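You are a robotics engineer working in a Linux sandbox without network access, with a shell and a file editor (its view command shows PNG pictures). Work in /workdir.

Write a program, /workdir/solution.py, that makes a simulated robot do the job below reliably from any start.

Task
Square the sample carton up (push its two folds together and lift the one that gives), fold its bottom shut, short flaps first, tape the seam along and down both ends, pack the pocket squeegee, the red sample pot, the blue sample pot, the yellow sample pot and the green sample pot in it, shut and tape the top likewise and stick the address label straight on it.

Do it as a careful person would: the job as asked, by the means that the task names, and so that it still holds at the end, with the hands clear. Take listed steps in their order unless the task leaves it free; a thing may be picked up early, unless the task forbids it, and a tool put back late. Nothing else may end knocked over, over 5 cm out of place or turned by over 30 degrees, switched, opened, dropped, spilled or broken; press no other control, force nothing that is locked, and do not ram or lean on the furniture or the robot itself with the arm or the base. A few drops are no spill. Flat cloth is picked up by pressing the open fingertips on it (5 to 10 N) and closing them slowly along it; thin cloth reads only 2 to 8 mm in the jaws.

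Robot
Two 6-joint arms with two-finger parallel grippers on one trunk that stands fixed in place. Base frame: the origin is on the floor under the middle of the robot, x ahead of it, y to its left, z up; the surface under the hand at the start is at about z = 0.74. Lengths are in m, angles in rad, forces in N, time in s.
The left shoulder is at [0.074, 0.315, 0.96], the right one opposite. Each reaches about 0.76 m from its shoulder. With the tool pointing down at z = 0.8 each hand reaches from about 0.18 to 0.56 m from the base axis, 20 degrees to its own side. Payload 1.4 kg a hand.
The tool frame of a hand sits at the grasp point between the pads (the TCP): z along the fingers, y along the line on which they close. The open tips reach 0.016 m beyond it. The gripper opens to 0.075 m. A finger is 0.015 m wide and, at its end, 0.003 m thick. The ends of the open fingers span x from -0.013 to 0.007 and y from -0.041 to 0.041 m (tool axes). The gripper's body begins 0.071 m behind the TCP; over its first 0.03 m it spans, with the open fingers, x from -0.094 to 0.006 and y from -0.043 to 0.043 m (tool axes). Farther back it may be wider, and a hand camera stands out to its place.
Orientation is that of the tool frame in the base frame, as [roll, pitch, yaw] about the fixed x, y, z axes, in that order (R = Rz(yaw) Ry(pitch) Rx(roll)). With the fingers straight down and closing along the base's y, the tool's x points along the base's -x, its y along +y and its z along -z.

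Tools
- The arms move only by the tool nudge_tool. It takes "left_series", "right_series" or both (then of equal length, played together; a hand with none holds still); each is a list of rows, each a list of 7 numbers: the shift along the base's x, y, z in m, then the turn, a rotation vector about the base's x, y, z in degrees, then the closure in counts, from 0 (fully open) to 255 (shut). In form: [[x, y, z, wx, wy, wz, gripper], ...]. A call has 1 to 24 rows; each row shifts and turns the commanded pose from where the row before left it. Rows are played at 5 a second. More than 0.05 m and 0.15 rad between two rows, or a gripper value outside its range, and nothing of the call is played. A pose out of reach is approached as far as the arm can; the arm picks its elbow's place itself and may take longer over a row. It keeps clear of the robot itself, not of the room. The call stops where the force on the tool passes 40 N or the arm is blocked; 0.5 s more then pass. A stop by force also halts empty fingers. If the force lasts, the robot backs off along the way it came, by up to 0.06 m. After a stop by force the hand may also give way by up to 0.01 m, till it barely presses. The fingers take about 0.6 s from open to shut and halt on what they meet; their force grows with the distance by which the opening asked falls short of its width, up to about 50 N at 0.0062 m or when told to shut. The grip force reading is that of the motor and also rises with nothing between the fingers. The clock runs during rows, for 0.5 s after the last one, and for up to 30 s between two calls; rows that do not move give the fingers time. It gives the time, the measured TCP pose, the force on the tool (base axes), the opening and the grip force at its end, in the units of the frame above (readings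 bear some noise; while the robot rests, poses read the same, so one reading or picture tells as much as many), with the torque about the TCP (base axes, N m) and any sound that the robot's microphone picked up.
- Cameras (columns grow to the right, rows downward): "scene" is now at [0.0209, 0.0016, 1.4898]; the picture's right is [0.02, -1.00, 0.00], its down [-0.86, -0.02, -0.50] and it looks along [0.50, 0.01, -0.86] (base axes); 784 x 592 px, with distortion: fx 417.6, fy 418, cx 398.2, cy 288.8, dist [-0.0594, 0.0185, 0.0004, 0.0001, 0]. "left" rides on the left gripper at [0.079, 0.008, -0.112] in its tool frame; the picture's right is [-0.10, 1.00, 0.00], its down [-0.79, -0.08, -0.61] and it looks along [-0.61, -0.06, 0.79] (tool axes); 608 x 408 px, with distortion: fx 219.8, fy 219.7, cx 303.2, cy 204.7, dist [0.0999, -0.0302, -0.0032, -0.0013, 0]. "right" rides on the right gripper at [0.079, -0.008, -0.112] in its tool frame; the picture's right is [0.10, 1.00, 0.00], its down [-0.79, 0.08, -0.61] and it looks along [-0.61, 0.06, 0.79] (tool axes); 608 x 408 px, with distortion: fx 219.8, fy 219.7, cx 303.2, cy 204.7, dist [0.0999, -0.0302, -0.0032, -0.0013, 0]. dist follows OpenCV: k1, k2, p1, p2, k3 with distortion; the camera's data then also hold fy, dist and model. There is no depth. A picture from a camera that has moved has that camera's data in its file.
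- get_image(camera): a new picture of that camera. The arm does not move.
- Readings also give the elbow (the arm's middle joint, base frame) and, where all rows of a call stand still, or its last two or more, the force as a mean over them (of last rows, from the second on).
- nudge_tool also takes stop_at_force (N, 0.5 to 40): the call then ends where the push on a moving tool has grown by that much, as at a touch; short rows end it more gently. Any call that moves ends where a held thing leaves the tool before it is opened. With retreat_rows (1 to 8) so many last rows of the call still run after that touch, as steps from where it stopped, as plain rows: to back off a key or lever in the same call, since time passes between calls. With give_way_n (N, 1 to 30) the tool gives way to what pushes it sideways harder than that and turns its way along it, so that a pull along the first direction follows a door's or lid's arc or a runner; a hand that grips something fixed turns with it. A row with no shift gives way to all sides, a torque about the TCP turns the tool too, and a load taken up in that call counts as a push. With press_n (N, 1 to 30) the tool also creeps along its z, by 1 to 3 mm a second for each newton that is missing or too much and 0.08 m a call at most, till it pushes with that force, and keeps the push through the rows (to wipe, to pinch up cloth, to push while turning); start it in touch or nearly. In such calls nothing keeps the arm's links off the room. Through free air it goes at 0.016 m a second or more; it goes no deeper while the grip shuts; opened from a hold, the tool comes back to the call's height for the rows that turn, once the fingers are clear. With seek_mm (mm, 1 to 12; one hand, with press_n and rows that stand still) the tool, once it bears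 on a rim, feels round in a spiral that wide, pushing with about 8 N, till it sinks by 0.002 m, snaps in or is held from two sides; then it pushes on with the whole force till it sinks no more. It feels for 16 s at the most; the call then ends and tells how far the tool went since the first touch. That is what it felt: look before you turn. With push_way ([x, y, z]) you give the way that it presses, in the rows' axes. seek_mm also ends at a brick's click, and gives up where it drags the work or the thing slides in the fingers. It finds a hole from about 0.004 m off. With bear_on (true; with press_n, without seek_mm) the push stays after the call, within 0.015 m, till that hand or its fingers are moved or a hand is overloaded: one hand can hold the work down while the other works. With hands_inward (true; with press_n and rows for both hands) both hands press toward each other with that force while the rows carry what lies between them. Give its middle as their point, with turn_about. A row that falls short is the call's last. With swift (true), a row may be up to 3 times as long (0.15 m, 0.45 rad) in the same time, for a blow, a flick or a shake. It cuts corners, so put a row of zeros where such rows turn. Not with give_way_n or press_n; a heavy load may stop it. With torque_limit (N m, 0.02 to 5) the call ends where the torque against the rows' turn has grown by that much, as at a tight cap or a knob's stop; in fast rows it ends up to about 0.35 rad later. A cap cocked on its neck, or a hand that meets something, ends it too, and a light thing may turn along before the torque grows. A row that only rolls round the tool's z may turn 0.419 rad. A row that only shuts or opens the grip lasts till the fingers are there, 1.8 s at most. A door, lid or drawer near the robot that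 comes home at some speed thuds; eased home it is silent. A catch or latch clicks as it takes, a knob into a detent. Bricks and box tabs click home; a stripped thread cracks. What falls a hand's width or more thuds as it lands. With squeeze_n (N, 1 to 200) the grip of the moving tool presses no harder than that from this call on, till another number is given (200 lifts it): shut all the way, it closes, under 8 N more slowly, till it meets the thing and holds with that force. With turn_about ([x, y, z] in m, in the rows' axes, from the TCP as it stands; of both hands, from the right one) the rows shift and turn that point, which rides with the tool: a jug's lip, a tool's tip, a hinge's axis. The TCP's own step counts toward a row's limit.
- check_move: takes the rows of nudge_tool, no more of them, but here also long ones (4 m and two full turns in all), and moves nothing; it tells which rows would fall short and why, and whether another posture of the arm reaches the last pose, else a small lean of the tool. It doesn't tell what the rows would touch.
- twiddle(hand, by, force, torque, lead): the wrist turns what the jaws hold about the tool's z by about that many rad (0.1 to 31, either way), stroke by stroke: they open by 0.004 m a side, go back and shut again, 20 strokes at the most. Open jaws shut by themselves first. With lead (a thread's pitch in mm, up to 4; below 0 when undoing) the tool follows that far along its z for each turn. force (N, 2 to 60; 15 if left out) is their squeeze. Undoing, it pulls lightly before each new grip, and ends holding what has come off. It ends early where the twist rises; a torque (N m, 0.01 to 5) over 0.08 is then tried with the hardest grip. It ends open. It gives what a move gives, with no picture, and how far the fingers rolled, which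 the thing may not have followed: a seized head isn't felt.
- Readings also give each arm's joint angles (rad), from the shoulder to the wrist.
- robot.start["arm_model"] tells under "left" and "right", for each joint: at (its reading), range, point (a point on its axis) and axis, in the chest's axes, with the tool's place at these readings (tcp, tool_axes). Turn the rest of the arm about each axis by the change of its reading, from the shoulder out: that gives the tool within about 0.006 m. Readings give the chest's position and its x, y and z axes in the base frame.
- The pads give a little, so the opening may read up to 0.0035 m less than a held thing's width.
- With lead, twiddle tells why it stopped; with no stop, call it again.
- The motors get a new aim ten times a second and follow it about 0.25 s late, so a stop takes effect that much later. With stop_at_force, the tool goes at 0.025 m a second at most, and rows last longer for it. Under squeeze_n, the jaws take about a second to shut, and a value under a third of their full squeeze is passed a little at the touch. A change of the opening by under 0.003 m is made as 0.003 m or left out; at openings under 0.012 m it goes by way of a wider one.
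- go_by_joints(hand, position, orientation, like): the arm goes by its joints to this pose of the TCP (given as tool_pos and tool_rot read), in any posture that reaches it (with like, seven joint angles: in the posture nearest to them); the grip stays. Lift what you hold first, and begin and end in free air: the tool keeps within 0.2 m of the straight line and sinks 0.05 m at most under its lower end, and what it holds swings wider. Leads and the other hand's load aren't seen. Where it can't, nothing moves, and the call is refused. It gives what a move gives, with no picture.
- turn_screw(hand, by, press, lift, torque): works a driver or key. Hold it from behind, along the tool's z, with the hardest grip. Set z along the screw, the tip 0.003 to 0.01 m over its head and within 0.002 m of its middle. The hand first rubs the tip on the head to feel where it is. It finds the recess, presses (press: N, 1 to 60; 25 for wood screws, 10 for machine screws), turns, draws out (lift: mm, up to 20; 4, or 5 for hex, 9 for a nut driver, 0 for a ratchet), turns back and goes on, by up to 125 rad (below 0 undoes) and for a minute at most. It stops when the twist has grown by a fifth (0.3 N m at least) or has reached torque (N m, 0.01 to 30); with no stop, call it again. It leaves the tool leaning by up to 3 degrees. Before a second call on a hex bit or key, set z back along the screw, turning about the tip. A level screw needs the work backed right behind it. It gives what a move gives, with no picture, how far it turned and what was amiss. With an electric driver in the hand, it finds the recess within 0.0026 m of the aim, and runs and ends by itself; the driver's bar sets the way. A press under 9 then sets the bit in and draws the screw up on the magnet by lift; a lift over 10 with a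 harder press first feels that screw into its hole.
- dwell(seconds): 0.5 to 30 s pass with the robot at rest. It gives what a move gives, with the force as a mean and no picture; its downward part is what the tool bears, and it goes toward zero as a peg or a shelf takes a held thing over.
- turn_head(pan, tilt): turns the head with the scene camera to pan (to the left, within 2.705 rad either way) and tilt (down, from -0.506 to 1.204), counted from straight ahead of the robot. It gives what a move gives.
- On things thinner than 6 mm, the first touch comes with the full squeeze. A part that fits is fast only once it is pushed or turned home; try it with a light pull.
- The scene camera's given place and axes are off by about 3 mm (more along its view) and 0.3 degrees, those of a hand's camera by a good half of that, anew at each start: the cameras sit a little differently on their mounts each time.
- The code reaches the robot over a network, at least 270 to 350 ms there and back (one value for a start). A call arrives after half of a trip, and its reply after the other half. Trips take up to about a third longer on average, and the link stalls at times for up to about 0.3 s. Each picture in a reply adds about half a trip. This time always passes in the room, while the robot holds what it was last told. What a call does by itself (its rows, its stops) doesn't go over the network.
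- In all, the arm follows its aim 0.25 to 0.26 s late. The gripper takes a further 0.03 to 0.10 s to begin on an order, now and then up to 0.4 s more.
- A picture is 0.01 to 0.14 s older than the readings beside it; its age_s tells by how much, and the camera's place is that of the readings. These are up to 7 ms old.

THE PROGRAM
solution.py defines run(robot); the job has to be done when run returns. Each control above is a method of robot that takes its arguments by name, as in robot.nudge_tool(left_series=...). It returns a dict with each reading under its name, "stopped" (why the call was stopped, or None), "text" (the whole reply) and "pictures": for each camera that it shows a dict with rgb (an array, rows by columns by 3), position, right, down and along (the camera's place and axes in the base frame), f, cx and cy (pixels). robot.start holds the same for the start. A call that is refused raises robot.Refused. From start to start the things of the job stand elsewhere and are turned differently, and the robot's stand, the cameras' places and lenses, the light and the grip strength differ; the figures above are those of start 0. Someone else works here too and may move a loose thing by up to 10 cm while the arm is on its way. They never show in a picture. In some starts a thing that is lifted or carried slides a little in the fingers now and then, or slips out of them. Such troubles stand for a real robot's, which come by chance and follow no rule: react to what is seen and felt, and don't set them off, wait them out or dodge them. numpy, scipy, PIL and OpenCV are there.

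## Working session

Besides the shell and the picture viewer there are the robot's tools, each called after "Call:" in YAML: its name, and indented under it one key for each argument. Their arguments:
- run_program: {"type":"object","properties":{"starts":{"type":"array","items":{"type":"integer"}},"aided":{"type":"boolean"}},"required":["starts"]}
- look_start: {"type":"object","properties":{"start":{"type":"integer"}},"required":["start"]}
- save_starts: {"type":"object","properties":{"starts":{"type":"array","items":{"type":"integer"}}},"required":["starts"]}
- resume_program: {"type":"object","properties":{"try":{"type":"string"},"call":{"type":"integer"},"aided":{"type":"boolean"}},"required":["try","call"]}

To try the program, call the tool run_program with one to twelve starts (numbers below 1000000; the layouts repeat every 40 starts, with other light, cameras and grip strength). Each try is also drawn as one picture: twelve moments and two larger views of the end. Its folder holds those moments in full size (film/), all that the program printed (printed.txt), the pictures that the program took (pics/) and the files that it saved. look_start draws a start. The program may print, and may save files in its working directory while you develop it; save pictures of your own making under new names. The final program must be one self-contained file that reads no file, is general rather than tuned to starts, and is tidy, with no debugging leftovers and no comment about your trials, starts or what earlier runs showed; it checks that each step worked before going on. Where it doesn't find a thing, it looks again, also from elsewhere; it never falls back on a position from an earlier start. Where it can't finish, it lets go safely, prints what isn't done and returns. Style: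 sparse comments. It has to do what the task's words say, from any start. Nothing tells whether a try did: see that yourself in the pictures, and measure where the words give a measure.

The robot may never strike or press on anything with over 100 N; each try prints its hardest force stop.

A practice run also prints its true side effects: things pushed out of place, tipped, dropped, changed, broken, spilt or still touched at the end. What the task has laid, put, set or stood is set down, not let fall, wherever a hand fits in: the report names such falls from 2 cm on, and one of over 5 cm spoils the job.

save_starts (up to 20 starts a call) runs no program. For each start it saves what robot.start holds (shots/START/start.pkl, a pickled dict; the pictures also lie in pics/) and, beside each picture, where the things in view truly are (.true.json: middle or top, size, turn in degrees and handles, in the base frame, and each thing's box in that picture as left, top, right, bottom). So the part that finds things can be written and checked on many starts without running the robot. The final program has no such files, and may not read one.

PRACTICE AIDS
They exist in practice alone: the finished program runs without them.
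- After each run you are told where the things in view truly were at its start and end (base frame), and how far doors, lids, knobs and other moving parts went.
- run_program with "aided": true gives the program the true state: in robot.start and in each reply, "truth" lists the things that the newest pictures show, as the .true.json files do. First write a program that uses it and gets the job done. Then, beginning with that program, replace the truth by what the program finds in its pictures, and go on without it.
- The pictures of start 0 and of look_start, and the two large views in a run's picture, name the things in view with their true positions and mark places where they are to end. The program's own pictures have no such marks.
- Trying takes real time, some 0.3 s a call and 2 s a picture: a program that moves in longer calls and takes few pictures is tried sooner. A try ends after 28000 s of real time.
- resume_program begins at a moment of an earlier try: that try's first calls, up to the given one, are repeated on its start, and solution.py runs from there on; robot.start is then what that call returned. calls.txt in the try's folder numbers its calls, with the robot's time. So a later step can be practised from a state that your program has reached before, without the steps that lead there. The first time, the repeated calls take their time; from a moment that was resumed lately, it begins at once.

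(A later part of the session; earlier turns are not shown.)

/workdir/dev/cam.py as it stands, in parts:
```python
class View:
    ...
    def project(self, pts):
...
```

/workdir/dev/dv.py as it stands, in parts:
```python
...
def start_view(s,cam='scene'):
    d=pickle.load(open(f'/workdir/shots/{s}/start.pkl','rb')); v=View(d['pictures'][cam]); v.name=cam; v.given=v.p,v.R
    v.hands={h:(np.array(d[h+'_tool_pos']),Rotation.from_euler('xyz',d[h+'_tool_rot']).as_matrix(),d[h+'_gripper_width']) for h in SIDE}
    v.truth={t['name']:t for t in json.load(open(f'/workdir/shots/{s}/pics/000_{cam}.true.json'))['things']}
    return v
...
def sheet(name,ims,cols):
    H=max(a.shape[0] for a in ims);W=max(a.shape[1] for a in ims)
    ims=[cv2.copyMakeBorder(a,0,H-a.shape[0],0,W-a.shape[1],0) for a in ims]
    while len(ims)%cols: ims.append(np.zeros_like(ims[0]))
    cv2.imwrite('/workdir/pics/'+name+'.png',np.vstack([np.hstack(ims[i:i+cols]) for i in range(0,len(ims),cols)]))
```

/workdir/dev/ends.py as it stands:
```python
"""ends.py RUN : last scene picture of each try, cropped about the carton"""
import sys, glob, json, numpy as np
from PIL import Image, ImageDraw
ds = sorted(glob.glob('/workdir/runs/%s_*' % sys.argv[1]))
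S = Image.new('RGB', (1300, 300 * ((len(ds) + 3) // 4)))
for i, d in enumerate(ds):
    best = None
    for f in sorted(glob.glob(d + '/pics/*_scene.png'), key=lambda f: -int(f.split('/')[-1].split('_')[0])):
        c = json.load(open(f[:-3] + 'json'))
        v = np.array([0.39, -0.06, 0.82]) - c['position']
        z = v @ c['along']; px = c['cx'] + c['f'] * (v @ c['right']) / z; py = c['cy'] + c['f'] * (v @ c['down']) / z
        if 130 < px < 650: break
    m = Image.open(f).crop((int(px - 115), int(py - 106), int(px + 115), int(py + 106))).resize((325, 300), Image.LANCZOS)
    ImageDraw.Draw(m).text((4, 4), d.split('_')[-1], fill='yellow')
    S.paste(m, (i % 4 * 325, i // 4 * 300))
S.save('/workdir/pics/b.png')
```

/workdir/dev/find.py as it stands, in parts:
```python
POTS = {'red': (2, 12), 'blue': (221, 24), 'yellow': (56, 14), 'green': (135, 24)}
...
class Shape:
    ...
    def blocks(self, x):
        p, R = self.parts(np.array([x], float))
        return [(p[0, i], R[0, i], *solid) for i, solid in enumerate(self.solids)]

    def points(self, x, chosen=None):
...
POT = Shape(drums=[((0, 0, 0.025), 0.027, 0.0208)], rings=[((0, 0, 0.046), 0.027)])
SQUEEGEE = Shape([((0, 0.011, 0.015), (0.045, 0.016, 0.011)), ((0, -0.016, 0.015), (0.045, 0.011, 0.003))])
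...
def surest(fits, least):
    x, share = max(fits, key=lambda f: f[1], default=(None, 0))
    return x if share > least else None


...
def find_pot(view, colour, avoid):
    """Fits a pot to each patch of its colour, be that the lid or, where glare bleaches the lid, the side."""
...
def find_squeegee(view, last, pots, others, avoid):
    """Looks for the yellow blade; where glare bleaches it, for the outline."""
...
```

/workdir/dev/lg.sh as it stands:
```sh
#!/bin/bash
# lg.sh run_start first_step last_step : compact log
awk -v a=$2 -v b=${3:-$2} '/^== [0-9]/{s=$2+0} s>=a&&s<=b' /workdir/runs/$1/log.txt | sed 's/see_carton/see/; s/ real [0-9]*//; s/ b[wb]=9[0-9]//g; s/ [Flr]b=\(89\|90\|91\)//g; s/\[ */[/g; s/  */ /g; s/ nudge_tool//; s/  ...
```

```bash
cd /workdir/dev; sed -n 1,260p job.py
```

```text
SHAPES = {'tray': RIM, 'feeder': BERTH, 'gun': GUN, 'squeegee': SQUEEGEE, **dict.fromkeys(POTS, POT)}
ROLLING, TAPING = vec(0.41, -0.06, -90), vec(0.43, -0.1, -53)
PANS = -0.1, 0.15, -0.35


def called(name):
    return name + ' pot' * (name in POTS)


class Bench:
    """Finds the things and gets the hands and the carton to where a step needs them."""

    def __init__(self, robot):
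        self.body = Body(robot)
        self.room = Room(self.body)
        self.things = self.room.things
        self.pan = self.view = self.seen = self.gun_home = None
        self.in_hand = self.upright = self.label_turn = self.grip_for_label = None
        self.packed, self.backdrops, self.loose, self.flap_blocked = [], {}, {}, False
        self.rng = np.random.default_rng(0)

    @property
    def carton(self):
        return self.things['carton'][1]

    @property
    def roll(self):
        return self.things['carton'][0].roll

    def expect(self, spot=None, roll=None, walls=None, short=None, long=None):
        x = self.carton.copy()
        for part, value in ((np.s_[:3], spot), (3, walls), ([5, 7], short), ([4, 6], long)):
            if value is not None:
                x[part] = value
        self.things['carton'] = Carton(self.roll if roll is None else roll), x

    def rim(self, x):
        return axes_of(x, MIDDLE[self.roll] + 0.047)

    def top(self, x):
        return axes_of(x, MIDDLE[self.roll] + 0.053)

    def look(self, pan=PANS[0]):
        if self.pan != pan:
            self.body.call('turn_head', pan=pan, tilt=1.0)
            self.pan = pan
        self.view = self.body.look()
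        return self.view

    def park(self, *hands):
        goals = {h: PARK[h] for h in hands or SIDE if np.linalg.norm(self.body.aim(h)[0] - PARK[h][0]) > 0.02}
        if goals:
            self.room.travel(**goals)

    def views(self, h, by_hand):
        """Pictures of one side of the table, from the head and then from that side's hand."""
        self.park(h)
        for pan in () if by_hand else (0.4, 0.1, 0.7):
            yield self.look(pan * SIDE[h])
        for turn in (0, -30, 30):
            R = rot(Z, turn * SIDE[h] + 15 * (h == 'left') - 15)
            self.room.travel(**{h: (vec(0.06, 0.3 * SIDE[h], 1.0) + 0.27 * R[:, 0], R @ rot(Y, -5) @ DOWN)})
            yield self.body.look(h)

    def spot(self, view, name):
        pots, last = ([self.things[key][1] for key in keys if key in self.things] for keys in (POTS, [name]))
        if name in POTS:
            return find_pot(view, name, self.on_carton)
        if name == 'squeegee':
            return find_squeegee(view, last, pots, self.room.solids([name, 'tray']), self.on_carton)
        if name == 'tray':
            return find_tray(view, self.things['squeegee'][1], pots)
        return {'feeder': find_label, 'gun': find_gun}[name](view)

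    def credit(self, name, x):
        """A thing is likeliest where it was last seen."""
        if name not in self.things:
            return 0.0
        return np.interp(np.linalg.norm((x - self.things[name][1])[:2]), (0.008, 0.016, 0.12, 0.16), (0.07, 0, 0, -0.12))

    def on_carton(self, point):
        return bool((abs((point - self.carton[:2]) @ rot(Z, self.carton[2])[:2, :2]) < (HALF_L, HALF_W)).all())

    def search(self, h, *names, also=(), by_hand=False):
        """Looks from place to place until the things are seen clearly, or else takes their best sightings."""
        fits = {name: [] for name in (*names, *also)}

        def settle(name, least):
            if surest(fits[name], least) is not None:
                self.things[name] = SHAPES[name], surest(fits.pop(name), least)
        for view in self.views(h, by_hand):
            for name in list(fits):
                fits[name] += [(x, score + self.credit(name, x)) for x, score in self.spot(view, name)]
                settle(name, 0.78)
            if not set(fits) & set(names):
                return
        for name in set(fits) & set(names):
            settle(name, 0.56)
            if name in fits:
                raise Trouble(f'the {called(name)} was not found')

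    def calibrate(self):
        """Learns how the arms and cameras truly stand. Gives a new picture, if the carton lay still meanwhile."""
        body = self.body
        self.park()
        views = [self.look(pan) for pan in (0.4, -0.55, -0.1)]
        view, (flat, share) = max(((view, find_flat(view)) for view in views[::-1]), key=lambda seen: min(seen[1][1], 0.8))
        if share < 0.5:
            raise Trouble('the flat carton was not found')
        survey, good = Survey(body, view, flat), dict.fromkeys(SIDE, 0)
        for other in views:
            if other is not view:
                survey.add(other)
        for h in SIDE:
            for pose in survey_poses(h, flat, self.room.judge(h, width=0.075), self.rng):
                self.room.travel(**{h: pose})
                good[h] += survey.add(body.look(h))
            self.park(h)
        flat = survey.finish()
        self.things['carton'] = Carton(0), flat_carton(flat)
        view = self.look()
        return view if min(good.values()) > 2 and np.abs((find_flat(view)[0] - flat) * vec(1, 1, 0.15)).max() < 0.004 else None

    def take_stock(self):
        view = self.calibrate() or self.calibrate() or self.calibrate()
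        if view is None:
            raise Trouble('the hands could not be checked against the carton')
        self.room.edge = find_table_edge(view)
        self.backdrops = {pan: backdrop(view if pan == PANS[0] else self.look(pan), self.carton) for pan in PANS}
        feet = [ends for ends in starmap(find_poster, product(self.backdrops.values(), (0.2, 0.26, 0.32))) if ends is not None]
        if feet:
            self.room.add_poster(max(feet, key=lambda ends: min(ends[1, 1] - ends[0, 1], 0.38)))
        self.search('left', *POTS, 'squeegee')
        self.search('left', 'tray')
        self.search('right', 'feeder', 'gun')
        self.gun_home, self.room.unknown_below = self.things['gun'][1], TABLE
        self.park()
        self.see_carton()

    def locate(self, pan, walls=0.0, short=0.0, long=0.0, former=None):
        """The carton in a new picture and how well it fits. Its angles are free by so much; it may lie as it formerly did."""
        view, (shape, x) = self.look(pan), self.things['carton']
        if x[3] < 3 and not walls:
            flat, share = find_flat(view)
            return shape, flat_carton(flat), share + 0.06
        view.backdrop = self.backdrops[pan]
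        others, angles = self.room.solids(['carton']), vec(walls, long, short, long, short)

        def likely(shape, guess):
            rough = fit(view, shape, guess, (0.12, 0.12, 35, walls, 0, 0, 0, 0), others, 7200)[0]
            return shape, *fit(view, shape, rough, (0.012, 0.012, 5, *angles), others)
        states = [x]
        if walls and not shape.roll:
            states += [np.r_[x[:3], angle, x[4:]] for angle in (10, 35, 60, 88) if abs(angle - x[3]) > 12]
        for flap in np.flatnonzero(angles[1:]) + 4:
            states += [np.where(np.arange(8) == flap, angle, y) for y in states for angle in (5, 50) if abs(angle - x[flap]) > 22]
        fits = [(shape, *fit(view, shape, x, (0.025, 0.025, 10, *angles), others, 2400 if any(angles) else 1200))]
        fits += [likely(shape, y) for y in states] + ([likely(*former)] if former else [])
        trust = [(1.03 if y is fits[0][1] else 1) * (1.08 if abs(y - x)[3:].max() < 22 else 1) for _, y, _ in fits]
        shape, x, share = fits[np.argmax(np.multiply(trust, [explained(view, s, y, others) for s, y, _ in fits]))]
        if walls and x[3] > 45 and not shape.roll:
            x = fit(view, MOUTH, x, (0, 0, 0, *angles), others, 200)[0]
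        return shape, x, share

    def see_carton(self, **free):
        sightings = []
        for pan in PANS:
            sightings.append((*self.locate(pan, **free), pan, self.view))
            if sightings[-1][2] > 0.6:
                break
        shape, x, share, *seen = max(sightings, key=lambda sighting: sighting[2])
        if share < 0.48:
            raise Trouble('the carton is not as it should be')
        self.things['carton'], self.seen = (shape, x), seen
        return x

    def in_place(self):
        pan, before = self.seen
        view = self.look(pan)
        view.backdrop = before.backdrop
        return still_there(before, view, *self.things['carton']) > 0.45

    def ways_up(self, station, height, skip=()):
        return {h: way_up(self.room.judge(h, skip, self.body.opening(h), self.room.held[h]), pose, height) for h, pose in station.items()}

    def descend(self, ways):
        self.body.move(**{h: way[-2::-1] for h, way in ways.items()}, step=0.025)
        if max(self.body.lag(h)[2] for h in ways) > 0.014:
            raise Trouble('a hand came down on something')
        self.body.settle(*ways)

    def rise(self, height, *hands, skip=()):
        self.body.relax(*hands)
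        self.body.move(**{h: way[1:] for h, way in self.ways_up({h: self.body.aim(h) for h in hands}, height, skip).items()}, step=0.03)

    def begin(self, station, height, need=None, usual=None, **openings):
        """Brings the hands down to their first station at the carton, which is first put where the step has room."""
        for _ in range(4):
            if need:
                self.arrange(need, usual)
            poses = station(self.carton)
            self.body.jaws(rows=1, **{h: openings.get(h, 0) for h in poses})
            ways = self.ways_up(poses, height)
            self.room.travel(**{h: way[-1] for h, way in ways.items()})
            if self.in_place():
                self.descend(ways)
                return self.carton
            self.park(*ways)
            self.see_carton()
        raise Trouble('the carton does not stay in its place')

    def finish(self, height, **free):
        self.rise(height, *SIDE)
        self.park()
        return self.see_carton(**free)

    def standing_room(self, roll, x, pressed=True):
        gap = Blocks(self.room.blocks(['carton']) + FULL_TRAY.blocks(self.things['tray'][1])).clearance(outline(roll, x))
        return min(gap, 3 * gap - 0.012, 0.5 * (x[0] - self.room.edge - (0.095 if roll % 180 and pressed else 0.05)))

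    def clamp_room(self, roll, *spots, askew=False):
        """The room that both hands have on the carton at these spots, and their best stances."""
        best = dict.fromkeys(SIDE, (-1.0, (0, 0)))
        for turn, pitch, h in product((0, -8, 8, -16, 16) if askew else (0,), (30, 45, 15, 58, 0, -15, 70), SIDE):
            if best[h][0] < (0.004 if turn else 0.012):
                room = self.room.spare([{h: clamp(x, MIDDLE[roll], (pitch, turn), 0, 0.018)[h]} for x in spots])
                best[h] = max(best[h], (room - 0.0003 * abs(turn), (pitch, turn)))
        rooms, stances = zip(*best.values())
        return min(rooms), stances

    def arrange(self, need, usual, pressed=True):
        """Puts the carton where a step has the room that it needs, near its usual spot."""
        upright = self.carton[3] > 45

        def worth(spot, clamped=upright):
            x = np.r_[spot, self.carton[3:]]
            room = min(self.standing_room(self.roll, x, pressed), 0.012)
            if room > -0.01:
                room = min(room, need(x), self.clamp_room(self.roll, x)[0] if clamped else 1.0)
            return room - 0.0007 * (((spot - usual) / vec(0.08, 0.08, 12)) ** 2).sum() - 0.1 * (room < -0.01)
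        if worth(self.carton[:3], False) > 0.008:
            return
        best = aim = best_spot(worth, usual)
        play = vec(0.006, 0.006, 2.5)
        for slack in (0.004, 0.006, 0.008):
            now = worth(self.carton[:3], False)
            if now > worth(best) - slack or (upright or now > 0) and (abs(self.carton[:3] - best) < play).all():
                return
            if not upright:
                self.slide(aim)
                aim = best + np.clip(aim - self.carton[:3], -play, play)
            elif self.clamp_room(self.roll, self.carton, askew=True)[0] > -0.008:
                self.carry(best)

    def sliding_way(self, x, spot):
        """Spots that lead the flat carton past the things beside it."""
        def leg(a, b):
            return np.linspace(a, b, int(max(np.linalg.norm((b - a)[:2]) / 0.02, abs(b - a)[2] / 8)) + 2)
```

```bash
cd /workdir/dev; set -f; for s in 91 99 107 108 109 110 111 114 115 116; do echo "-- $s"; grep -h '\*\*' ../runs/097_start$s/log.txt | cut -c1-160; done; set +f; cat dv.py; python3 ends.py 097
```

```text
-- 91
-- 99
-- 107
  ** #400 TROUBLE the long flaps do not stay down fold_long<attempt
-- 108
-- 109
  ** #178 TROUBLE the hand slipped on the upper wall lead<rock<square_up<attempt
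  ** #335 TROUBLE a hand came down on something descend<hover<lift_gun<shift_gun<take_gun<tape<attempt
-- 110
  ** #623 TROUBLE an arm was stopped play<move<travel<carry_over<lower_in<put_in<pack<attempt
-- 111
-- 114
-- 115
  ** #544 TROUBLE an arm was stopped play<move<rise<pick<pack<attempt
-- 116
  ** #594 TROUBLE an arm was stopped play<move<rise<pick<pack<attempt
import os, pickle, json, sys, glob, time
for _f in ('kin','cam','arms','see','find','room','poses','job','pack'): exec(open(f'/workdir/dev/{_f}.py').read())
np.set_printoptions(precision=4,suppress=True,linewidth=160)
def load(path):
    pic,last,truth=pickle.load(open(path,'rb'))
    return View(pic),last,{t['name']:t for t in (truth or [])}
def lv(run,n):
    f=glob.glob(f'/workdir/runs/{run}*/v/{n:04d}_*.pkl')[0]
    v=View.__new__(View); v.__dict__.update(pickle.load(open(f,'rb'))); v.free,v.slopes,v.backdrop=None,{},None; return v
def start_view(s,cam='scene'):
    d=pickle.load(open(f'/workdir/shots/{s}/start.pkl','rb')); v=View(d['pictures'][cam]); v.name=cam; v.given=v.p,v.R
    v.hands={h:(np.array(d[h+'_tool_pos']),Rotation.from_euler('xyz',d[h+'_tool_rot']).as_matrix(),d[h+'_gripper_width']) for h in SIDE}
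    v.truth={t['name']:t for t in json.load(open(f'/workdir/shots/{s}/pics/000_{cam}.true.json'))['things']}
    return v
def ortho(v,o,ex,ey,ur,vr,res=0.0005,grid=0.01,gain=1.0):
    us=np.arange(ur[0],ur[1]-1e-9,res); vs=np.arange(vr[1],vr[0]+1e-9,-res)
    P=o+us[None,:,None]*ex+vs[:,None,None]*ey
    px=v.project(P).astype(np.float32)
    im=cv2.remap(v.rgb,px[...,0],px[...,1],cv2.INTER_CUBIC)[...,::-1]
    im=(255*(im/255.)**(1/gain)).astype(np.uint8).copy()
    if grid:
        for u in np.arange(np.ceil(ur[0]/grid)*grid,ur[1],grid):
            for w in np.arange(np.ceil(vr[0]/grid)*grid,vr[1],grid):
                c=(int(round((u-ur[0])/res)),int(round((vr[1]-w)/res)))
                big=abs(u/grid/5-round(u/grid/5))<.01 and abs(w/grid/5-round(w/grid/5))<.01
                cv2.circle(im,c,2 if big else 1 if grid/res>25 else 0,(255,255,0),-1)
                if big: cv2.putText(im,f'{u*1000:.0f},{w*1000:.0f}',(c[0]+3,c[1]-3),0,0.33,(255,255,0),1,cv2.LINE_AA)
    return im
def sheet(name,ims,cols):
    H=max(a.shape[0] for a in ims);W=max(a.shape[1] for a in ims)
    ims=[cv2.copyMakeBorder(a,0,H-a.shape[0],0,W-a.shape[1],0) for a in ims]
    while len(ims)%cols: ims.append(np.zeros_like(ims[0]))
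    cv2.imwrite('/workdir/pics/'+name+'.png',np.vstack([np.hstack(ims[i:i+cols]) for i in range(0,len(ims),cols)]))
```

View /workdir/pics/b.png

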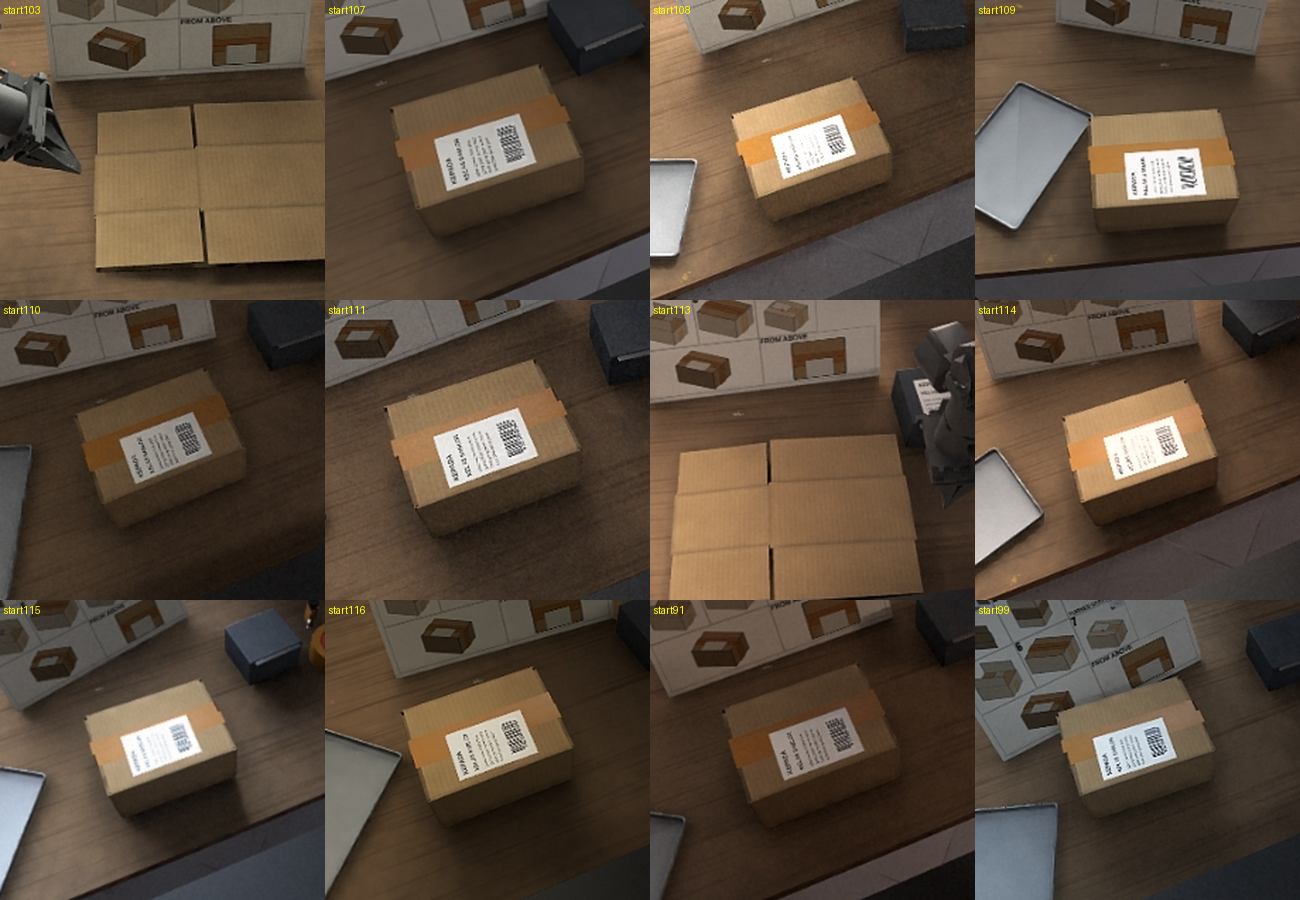

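```bash
cd /workdir/dev; set -f; W=150 ./lg.sh 097_start115 535 556; echo; W=150 ./lg.sh 097_start116 586 604; echo; W=150 ./lg.sh 097_start110 615 632; cat arms.py
```

```text
class Trouble(Exception):
    """A step that could not be done."""


class Halted(Trouble):
    """A move that the robot cut short."""


def pressing(pose, force=(0, 0, 0), point=None):
    """A pose together with the force that the hand is to exert there at a point."""
    p, R = pose[:2]
    force = np.asarray(force, float)
    return p, R, np.r_[force, cross((p if point is None else point) - p, force)]


def blend(a, b, t):
    return a[0] + t * (b[0] - a[0]), expm(t * logm(b[1] @ a[1].T)) @ a[1], a[2] + t * (b[2] - a[2])


def shifted(pose, d):
    return (pose[0] + d, *pose[1:])


class Calibration:
    """How an arm truly stands: joint zeros, shift and turn of its foot, shift and turn of its camera."""
    SIGMA = np.r_[np.radians([0.6, 0.6, 1.0, 4.0, 3.0, 1.0]), [0.012] * 3, np.radians([0.4, 0.7, 0.3]),
                  [0.0017] * 3, np.radians([0.2] * 3)]

    def __init__(self, hand, x=None):
        self.hand = hand
        self.x = np.zeros(18) if x is None else x
        self.foot = vec(0.06, 0.3 * SIDE[hand], 0.92)
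        self.tilt = expm(self.x[9:12])

    def true(self, p, R):
        p, R = chain(self.hand, ik(self.hand, p, R)[0] + self.x[:6])[:2]
        return self.foot + self.tilt @ (p - self.foot) + self.x[6:9], self.tilt @ R

    def joints(self, p, R):
        q, margin = ik(self.hand, self.foot + self.tilt.T @ (p - self.x[6:9] - self.foot), self.tilt.T @ R)
        q = q - self.x[:6]
        return q, min(np.min(q - Q_MIN), np.min(Q_MAX - q), margin)

    def read(self, p, R):
        return chain(self.hand, self.joints(p, R)[0])[:2]

    def camera(self, reading, place, axes):
        p, R = self.true(*reading)
        to_true = R @ reading[1].T
        return p + to_true @ (place - reading[0]) + R @ self.x[12:15], R @ expm(self.x[15:18]) @ R.T @ to_true @ axes


class Body:
    """The two arms and the cameras, in true coordinates. Forces are made by bending the soft joints."""
    STIFFNESS = vec(80, 80, 70, 10, 11, 10)

    def __init__(self, robot):
        self.robot = robot
        self.last = robot.start
        self.cal = {h: Calibration(h) for h in SIDE}
        self.grip = {h: 0.0 for h in SIDE}
        self.load = {h: (0.0, np.zeros(3)) for h in SIDE}
        self.head, self.heard = np.zeros(6), ''
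        self.sent, self.goal, self.trim, self.astray = {}, {}, {}, set()
        for h in SIDE:
            self.rebase(h, self.reading(h))

    def rebase(self, h, sent):
        self.sent[h], self.goal[h], self.trim[h] = sent, pressing(self.pose(h)), np.zeros(6)

    def anchor(self, h, pose=None):
        """Makes the robot's commanded pose known again, here or at that pose; for a hand in free air."""
        p, R = self.cal[h].read(*pose) if pose else self.reading(h)
        try:
            self.call('go_by_joints', hand=h, position=list(p), orientation=list(Rotation.from_matrix(R).as_euler('xyz')),
                      like=self.last[h + '_joint angles'])
        except self.robot.Refused:
            return
        self.rebase(h, (p, R))
        self.astray.discard(h)

    def call(self, name, **args):
        reply = getattr(self.robot, name)(**args)
        if 'left_tool_pos' in reply:
            self.last = reply
        self.heard += ' '.join(line for line in reply['text'].split('\n') if 'heard' in line)
        return reply

    def reading(self, h):
        return np.array(self.last[h + '_tool_pos']), Rotation.from_euler('xyz', self.last[h + '_tool_rot']).as_matrix()

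    def pose(self, h):
        return self.cal[h].true(*self.reading(h))

    def aim(self, h):
        return self.goal[h][:2]

    def lag(self, h):
        return self.pose(h)[0] - self.aim(h)[0]

    def width(self, h):
        return self.last[h + '_gripper_width']

    def opening(self, h):
        return max(self.width(h) * (self.grip[h] == 255), 0.075 * (1 - self.grip[h] / 255))

    def margin(self, h, pose):
        """How far, in rad, the joints stay from their limits, also when they are bent for a push."""
        q, margin = self.cal[h].joints(*pose[:2])
        if len(pose) > 2 and pose[2].any():
            q = q + self.bend(h, q, pose[2])
            margin = min(margin, np.min(q - Q_MIN) + 0.04, np.min(Q_MAX - q) + 0.04)
        return margin

    def look(self, camera='scene'):
        view = View(self.call('get_image', camera=camera)['pictures'][camera])
        view.name = camera
        view.given = view.p, view.R
        view.hands = {h: (*self.pose(h), self.width(h)) for h in SIDE}
        if camera == 'scene':
            view.p, view.R = view.p + view.R @ self.head[:3], view.R @ expm(self.head[3:])
        else:
            view.reading = self.reading(camera)
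            view.p, view.R = self.cal[camera].camera(view.reading, *view.given)
        return view

    def bend(self, h, q, push):
        p, R, points, axes = chain(h, q)
        weight, centre = self.load[h]
        force, moment = push[:3] + weight * Z, push[3:] + cross(R @ centre, weight * Z)
        return (axes * (np.cross(p - points, force) + moment)).sum(1) / self.STIFFNESS

    def command(self, h, pose):
        """The pose to ask for, so that the arm gets to this one under its load and its push."""
        q = self.cal[h].joints(*pose[:2])[0]
        q = q + self.bend(h, q, pose[2]) + self.trim[h]
        return chain(h, np.clip(q, Q_MIN + vec(0.06, 0.06, 0.27, 0.06, 0.06, 0.06), Q_MAX - 0.06))[:2]

    def move(self, left=None, right=None, step=0.04, turn=0.12, rest=0, **options):
        """Takes each hand through its poses; lists of equal length are played in step."""
        ways = {h: w if isinstance(w, list) else [w] for h, w in (('left', left), ('right', right)) if w is not None}
        legs = max(len(w) for w in ways.values())
        ways = {h: [self.goal[h]] + [s if len(s) > 2 else pressing(s) for s in w + [w[-1]] * (legs - len(w))]
                for h, w in ways.items()}
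        stations = {h: [] for h in ways}
        for i in range(legs):
            n = 1
            for h, w in ways.items():
                (p0, R0), (p1, R1) = (stations[h] or [self.sent[h]])[-1], self.command(h, w[i + 1])
                n = max(n, int(np.ceil(max(np.linalg.norm(p1 - p0) / step, np.linalg.norm(logm(R1 @ R0.T)) / turn) - 0.01)))
            for h, w in ways.items():
                stations[h] += [self.command(h, blend(w[i], w[i + 1], (k + 1) / n)) for k in range(n)]
        for h, w in ways.items():
            stations[h] += [stations[h][-1]] * rest
            self.goal[h] = w[-1]
        self.play(stations, **options)

    def through(self, stations, **options):
        self.move(**{h: [s[h] for s in stations] for h in stations[0]}, **options)

    def wait(self, seconds):
        count = int(np.ceil(seconds / 30))
        for _ in range(count):
            self.call('dwell', seconds=max(0.5, seconds / count))

    def rows(self, h, way):
        """The rows that lead through commanded poses, and the pose after each."""
        rows, poses, (p, R) = [], [], self.sent[h]
        for p1, R1 in way:
            d, w = p1 - p, logm(R1 @ R.T)
            cut = min(1.0, 0.049 / (np.linalg.norm(d) + 1e-9), 0.148 / (np.linalg.norm(w) + 1e-9))
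            rows.append([round(float(v), 6) for v in (*(d * cut), *np.degrees(w * cut), self.grip[h])])
            p, R = p + d * cut, expm(w * cut) @ R
            poses.append((p, R))
        return rows, poses

    def play(self, stations, **options):
        done, lost, total = 0, 0.0, len(next(iter(stations.values())))
        size = int(np.ceil(total / np.ceil(total / 24)))
        while done < total:
            parts = {h: self.rows(h, way[done:done + size]) for h, way in stations.items()}
            reply = self.call('nudge_tool', **{h + '_series': rows for h, (rows, _) in parts.items()}, **options)
            short = re.findall(r'(\w+) hand out of reach.*?\(row (\d+).*?short by ([\d.]+) m and ([\d.]+) rad', reply['text'])
            count = min([size, total - done] + [int(row) for _, row, _, _ in short])
            done += count
            lost += sum(float(shift) + 0.1 * float(turn) + 0.001 for _, _, shift, turn in short)
            self.sent.update({h: poses[count - 1] for h, (_, poses) in parts.items()})
            strayed = list(stations) if reply['stopped'] else [h for h, *_ in short]
            self.astray.update(SIDE if reply['stopped'] else strayed)
            if reply['stopped'] or lost > 0.013:
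                for h in stations:
                    self.rebase(h, self.reading(h) if h in strayed else self.sent[h])
                raise Halted('an arm was stopped' if reply['stopped'] else 'a pose is out of reach')

    def settle(self, *hands, tries=2, within=0.0015):
        """Trims the command until the readings meet the goal; for hands that touch nothing."""
        for _ in range(tries):
            off = {}
            for h in hands:
                (p, R), (p1, R1) = self.aim(h), self.pose(h)
                if np.linalg.norm(p - p1) > within or np.linalg.norm(logm(R @ R1.T)) > 10 * within:
                    error = self.cal[h].joints(p, R)[0] - self.cal[h].joints(p1, R1)[0]
                    self.trim[h] = self.trim[h] + np.clip(error, -0.5 / self.STIFFNESS - 0.01, 0.5 / self.STIFFNESS + 0.01)
                    off[h] = self.goal[h]
            if not off:
                return
            self.move(**off)

    def correct(self, h, limit, yielding):
        """Bends the joints further by what they lag; a yielding hand may lag along its push."""
        (p, R, push), now = self.goal[h], self.pose(h)
        if yielding and np.linalg.norm(push[:3]) > 0.1:
            n = unit(push[:3])
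            lever = np.cross(push[:3], push[3:]) / (push[:3] @ push[:3])
            p = p + n * (n @ (now[0] + now[1] @ R.T @ lever - p - lever))
        q = self.cal[h].joints(p, R)[0]
        trim = self.trim[h] + 0.8 * (q - self.cal[h].joints(*now)[0])
        self.trim[h] = trim * min(1.0, limit / (np.linalg.norm(self.extra(h, trim)) + 1e-9))

    def extra(self, h, trim=None):
        """The force at the TCP that a trim of the joints amounts to."""
        p, _, points, axes = chain(h, self.cal[h].joints(*self.aim(h))[0])
        weight = 1 / np.sqrt(self.STIFFNESS)
        torque = self.STIFFNESS * (self.trim[h] if trim is None else trim)
        return np.linalg.lstsq(np.cross(axes, p - points) * weight[:, None], torque * weight, rcond=None)[0]

    def follow(self, poses, limit=15, yielding=(), **options):
        """Goes through poses (by hand) one at a time and makes up for the lag after each."""
        for pose in poses:
            self.move(**pose, **options)
            for h in pose:
                self.correct(h, limit, h in yielding)

    def relax(self, *hands):
        for h in hands:
            self.trim[h] = np.zeros(6)

    def let_up(self, *hands):
        """Takes the push off the hands where they stand."""
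        self.relax(*hands)
        self.move(**{h: self.pose(h) for h in hands}, step=0.012)

    def jaws(self, rows=4, left=None, right=None, **options):
        """Sets the openings, in m."""
        hands = {h: w for h, w in (('left', left), ('right', right)) if w is not None}
        for h, w in hands.items():
            self.grip[h] = float(np.clip(round(255 * (1 - w / 0.075)), 0, 255))
        self.play({h: [self.sent[h]] * rows for h in hands}, **options)
```

```bash
cd /workdir/dev; cat lg.sh tr.sh; ls ../runs/097_start115; grep -n -B14 -A6 '\*\*' ../runs/097_start115/log.txt | cut -c1-170; grep -n -B6 -A3 '\*\*' ../runs/097_start116/log.txt | cut -c1-170;  grep -n -B6 -A3 '\*\*' ../runs/097_start110/log.txt | cut -c1-170
```

```text
#!/bin/bash
# lg.sh run_start first_step last_step : compact log
awk -v a=$2 -v b=${3:-$2} '/^== [0-9]/{s=$2+0} s>=a&&s<=b' /workdir/runs/$1/log.txt | sed 's/see_carton/see/; s/ real [0-9]*//; s/ b[wb]=9[0-9]//g; s/ [Flr]b=\(89\|90\|91\)//g; s/\[ */[/g; s/  */ /g; s/ nudge_tool//; s/ hand out of reach, approached as far as the arm can//' | cut -c1-${W:-150}
#!/bin/bash
# tr.sh run_start a b : compact trace
awk -F'[# ]' -v a=$2 -v b=$3 '$2>=a && $2<=b' /workdir/runs/$1/trace.txt | sed 's/nudge_tool play //; s/<[a-z_<]* t=[0-9]*//; s/  */ /g; s/\[ /[/g; s/ w0//g; s/ lag / /g'
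calls.txt
film
film.png
log.txt
pics
printed.txt
solution.py
state_0.pkl
state_1.pkl
state_10.pkl
state_11.pkl
state_12.pkl
state_13.pkl
state_14.pkl
state_15.pkl
state_16.pkl
state_17.pkl
state_18.pkl
state_2.pkl
state_3.pkl
state_4.pkl
state_5.pkl
state_6.pkl
state_7.pkl
state_8.pkl
state_9.pkl
trace.txt
v
59-  put_in True {'s': '[-13 -5 758.0 0.0 11]'}
60-== 9 pack the red pot call 504 t=1293 real 2734
61-  arranged [385 -6 -76.4] need 13 stand 38 clamp 27
62-  search red [379 247 0.0] err [-2 0 -0.0]
63-  grip red [-10.   0.   6.   0.] room 10
64-  #514 hover red [380 248 0.0] err [-1 1 -0.0] 1.0
65-  #533 see_carton [388 -5 -75.7 89.1 0 -23 0 -26] 0.81  | T lt=-23 rt=-22
66-  put_in True {'s': '[-56 -6 758.0 0.0 8]', 'r': '[8 38 766.0 5.0 0]'}
67-== 10 pack the blue pot call 534 t=1362 real 2805
68-  arranged [388 -5 -75.7] need 12 stand 35 clamp 28
69-  search blue [426 319 0.0] err [-1 0 -0.0]
70-  grip blue [10.  0.  6.  0.] room 10
71-  #542 hover blue [426 322 0.0] err [-1 3 -0.0] 0.95
72-  #544 nudge_tool ['stopped in row 4 (left hand): the held thing left the tool; the commanded pose is now the measured one']
73:  ** #544 TROUBLE an arm was stopped play<move<rise<pick<pack<attempt
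74-  #550 see_carton [388 -5 -75.7 89.1 0 -23 0 -26] 0.82  | T lt=-23 rt=-22
75-  arranged [388 -5 -75.7] need 12 stand 35 clamp 28
76-  search blue [422 320 0.0] err [-1 1 -0.0]
77-  grip blue [10.  0.  6.  0.] room 10
78-  #558 hover blue [422 322 0.0] err [-1 3 -0.0] 0.95
79-  #577 see_carton [384 -6 -76.1 89.1 0 -23 0 -26] 0.79  | T lt=-23 rt=-22
76-== 11 pack the yellow pot call 584 t=1444 real 2884
77-  arranged [336 -7 -75.3] need 36 stand 19 clamp 17
78-  search yellow [343 237 0.0] err [0 1 -0.0]
79-  grip yellow [10.  0. 42.  0.] room 10
80-  #592 hover yellow [344 240 0.0] err [1 4 -0.0] 0.97
81-  #594 nudge_tool ['stopped in row 3 (left hand): the held thing left the tool; the commanded pose is now the measured one']
82:  ** #594 TROUBLE an arm was stopped play<move<rise<pick<pack<attempt
83-  #600 see_carton [336 -6 -75.0 89.6 0 -26 0 -27] 0.74  | T lt=-28 rt=-20
84-  arranged [336 -6 -75.0] need 36 stand 18 clamp 17
85-  search yellow [349 234 0.0] err [1 1 -0.0]
85-== 12 pack the green pot call 610 t=1565 real 3009
86-  arranged [386 -4 -75.7] need 13 stand 43 clamp 26
87-  search green [365 325 0.0] err [-2 -3 -0.0]
88-  grip green [10.  0. 42.  0.] room 10
89-  #620 hover green [366 327 0.0] err [-1 -1 -0.0] 0.99
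90-  #623 nudge_tool ['heard: thud', 'stopped in row 4 (left hand): the held thing left the tool; the commanded pose is now the measured one']
91:  ** #623 TROUBLE an arm was stopped play<move<travel<carry_over<lower_in<put_in<pack<attempt
92-  #629 see_carton [386 -6 -75.2 90.4 0 -25 0 -26] 0.74  | T lt=-26 rt=-23
93-  arranged [386 -6 -75.2] need 13 stand 46 clamp 25
94-  search green [409 261 0.0] err [-3 -3 -0.0]
```

```bash
cd /workdir/dev; cat > f23.py <<'E'
from dv import *
ims=[]
for s in (0,1018,1053,1069,1108,1117):
    v=start_view(s); T=v.truth; pots=[]
    for c in POTS:
        x=surest(find_pot(v,c,lambda p:False),.78)
        if x is not None: pots.append(x)
    F=find_squeegee(v,[],pots,[b for x in pots for b in POT.blocks(x)],lambda p:False)
    F.sort(key=lambda f:-f[1])
    print(s,len(pots),'true',np.round(T['pocket squeegee']['centre'],3),[(np.round(x,3).tolist(),round(float(sc),2)) for x,sc in F[:4]], 'carton',[ (k,np.round(t['centre'],3)) for k,t in T.items() if 'carton' in k][:1])
    im=v.rgb[...,::-1].copy()
    for x,sc in F[:1]:
        for e in v.project(SQUEEGEE.points(x[None])[0]): cv2.polylines(im,[e.astype(np.int32)],False,(255,0,0),1)
    ims.append(im[120:520,60:560])
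sheet('b',ims,3)
E
./r f23.py
```

```text
Traceback (most recent call last):
  File "/workdir/dev/f23.py", line 10, in <module>
    print(s,len(pots),'true',np.round(T['pocket squeegee']['centre'],3),[(np.round(x,3).tolist(),round(float(sc),2)) for x,sc in F[:4]], 'carton',[ (k,np.round(t['centre'],3)) for k,t in T.items() if 'carton' in k][:1])
                                                                                                                                                                ~^^^^^^^^^^
KeyError: 'centre'
```

View /workdir/pics/b.png

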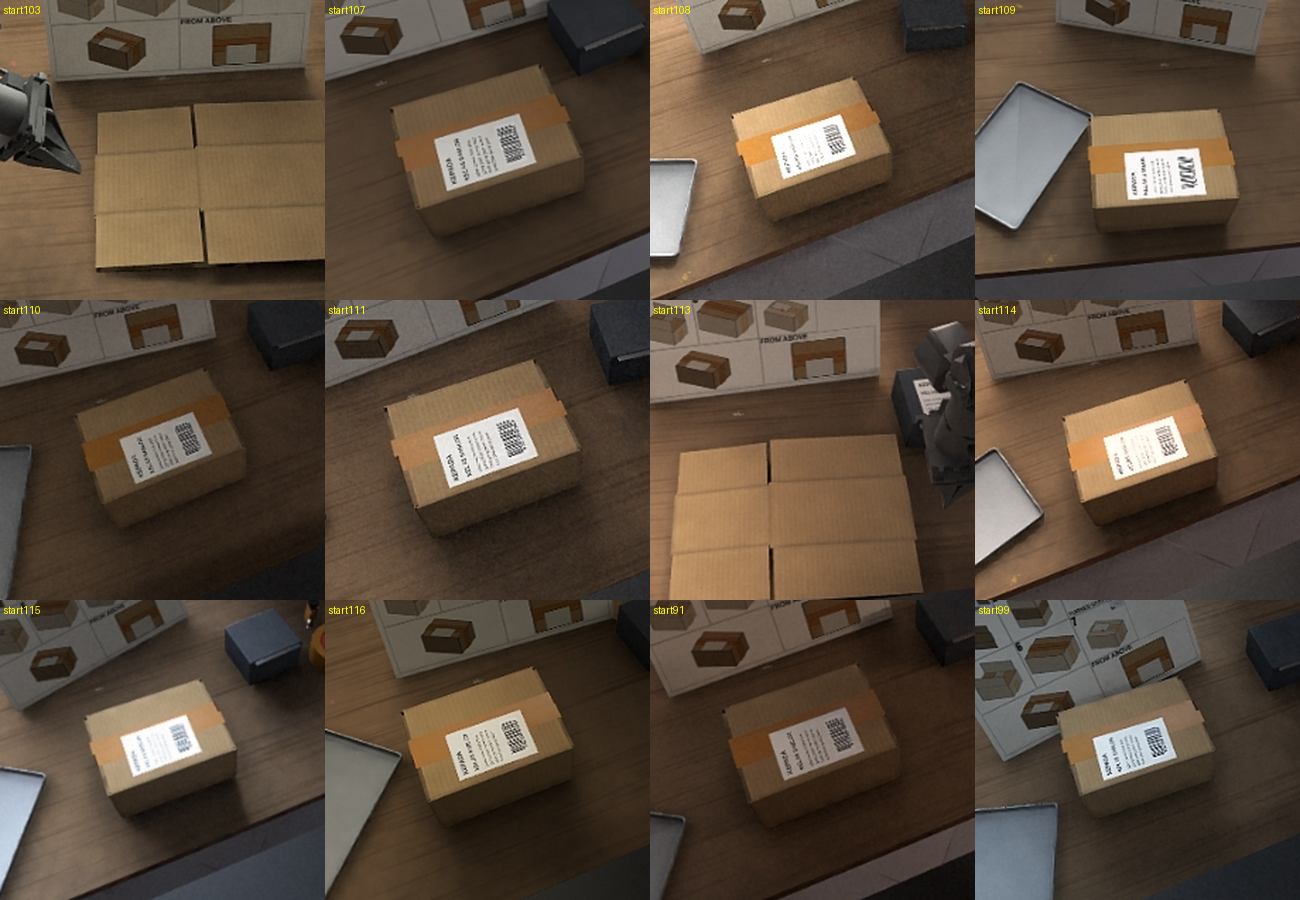

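```bash
cd /workdir/dev; sed -i "s/, 'carton',.*$/)/" f23.py; ./r f23.py
```

```text
0 4 true [0.518 0.368 0.755] [([0.656, -0.016, 71.677], 1.02), ([0.656, -0.016, 71.875], 1.02), ([0.656, -0.016, 72.162], 1.02), ([0.524, 0.363, 150.921], 0.94)]
1018 4 true [0.681 0.254 0.755] [([0.792, -0.026, 59.013], 0.95), ([0.792, -0.026, 59.258], 0.95), ([0.802, -0.028, -119.096], 0.76), ([0.802, -0.029, -119.23], 0.0)]
1053 3 true [0.393 0.201 0.755] [([0.398, 0.201, -85.593], 0.96), ([0.604, -0.04, 82.445], 0.89), ([0.808, 0.226, -2.729], 0.4), ([0.839, 0.185, 166.509], 0.34)]
1069 4 true [0.516 0.101 0.755] [([0.78, -0.043, 41.249], 0.87), ([0.78, -0.043, 41.228], 0.87), ([0.518, 0.098, 58.688], 0.83), ([0.523, 0.095, -125.755], 0.55)]
1108 3 true [0.491 0.352 0.755] [([0.818, -0.031, 59.688], 0.94), ([0.82, -0.03, 65.371], 0.92), ([0.801, -0.211, 172.606], 0.78), ([0.801, -0.211, 172.597], 0.78)]
1117 4 true [0.574 0.19  0.755] [([0.701, -0.106, -97.764], 0.83), ([0.701, -0.106, -97.364], 0.83), ([0.875, 0.224, -14.575], 0.49), ([0.684, -0.105, 68.329], 0.0)]
```

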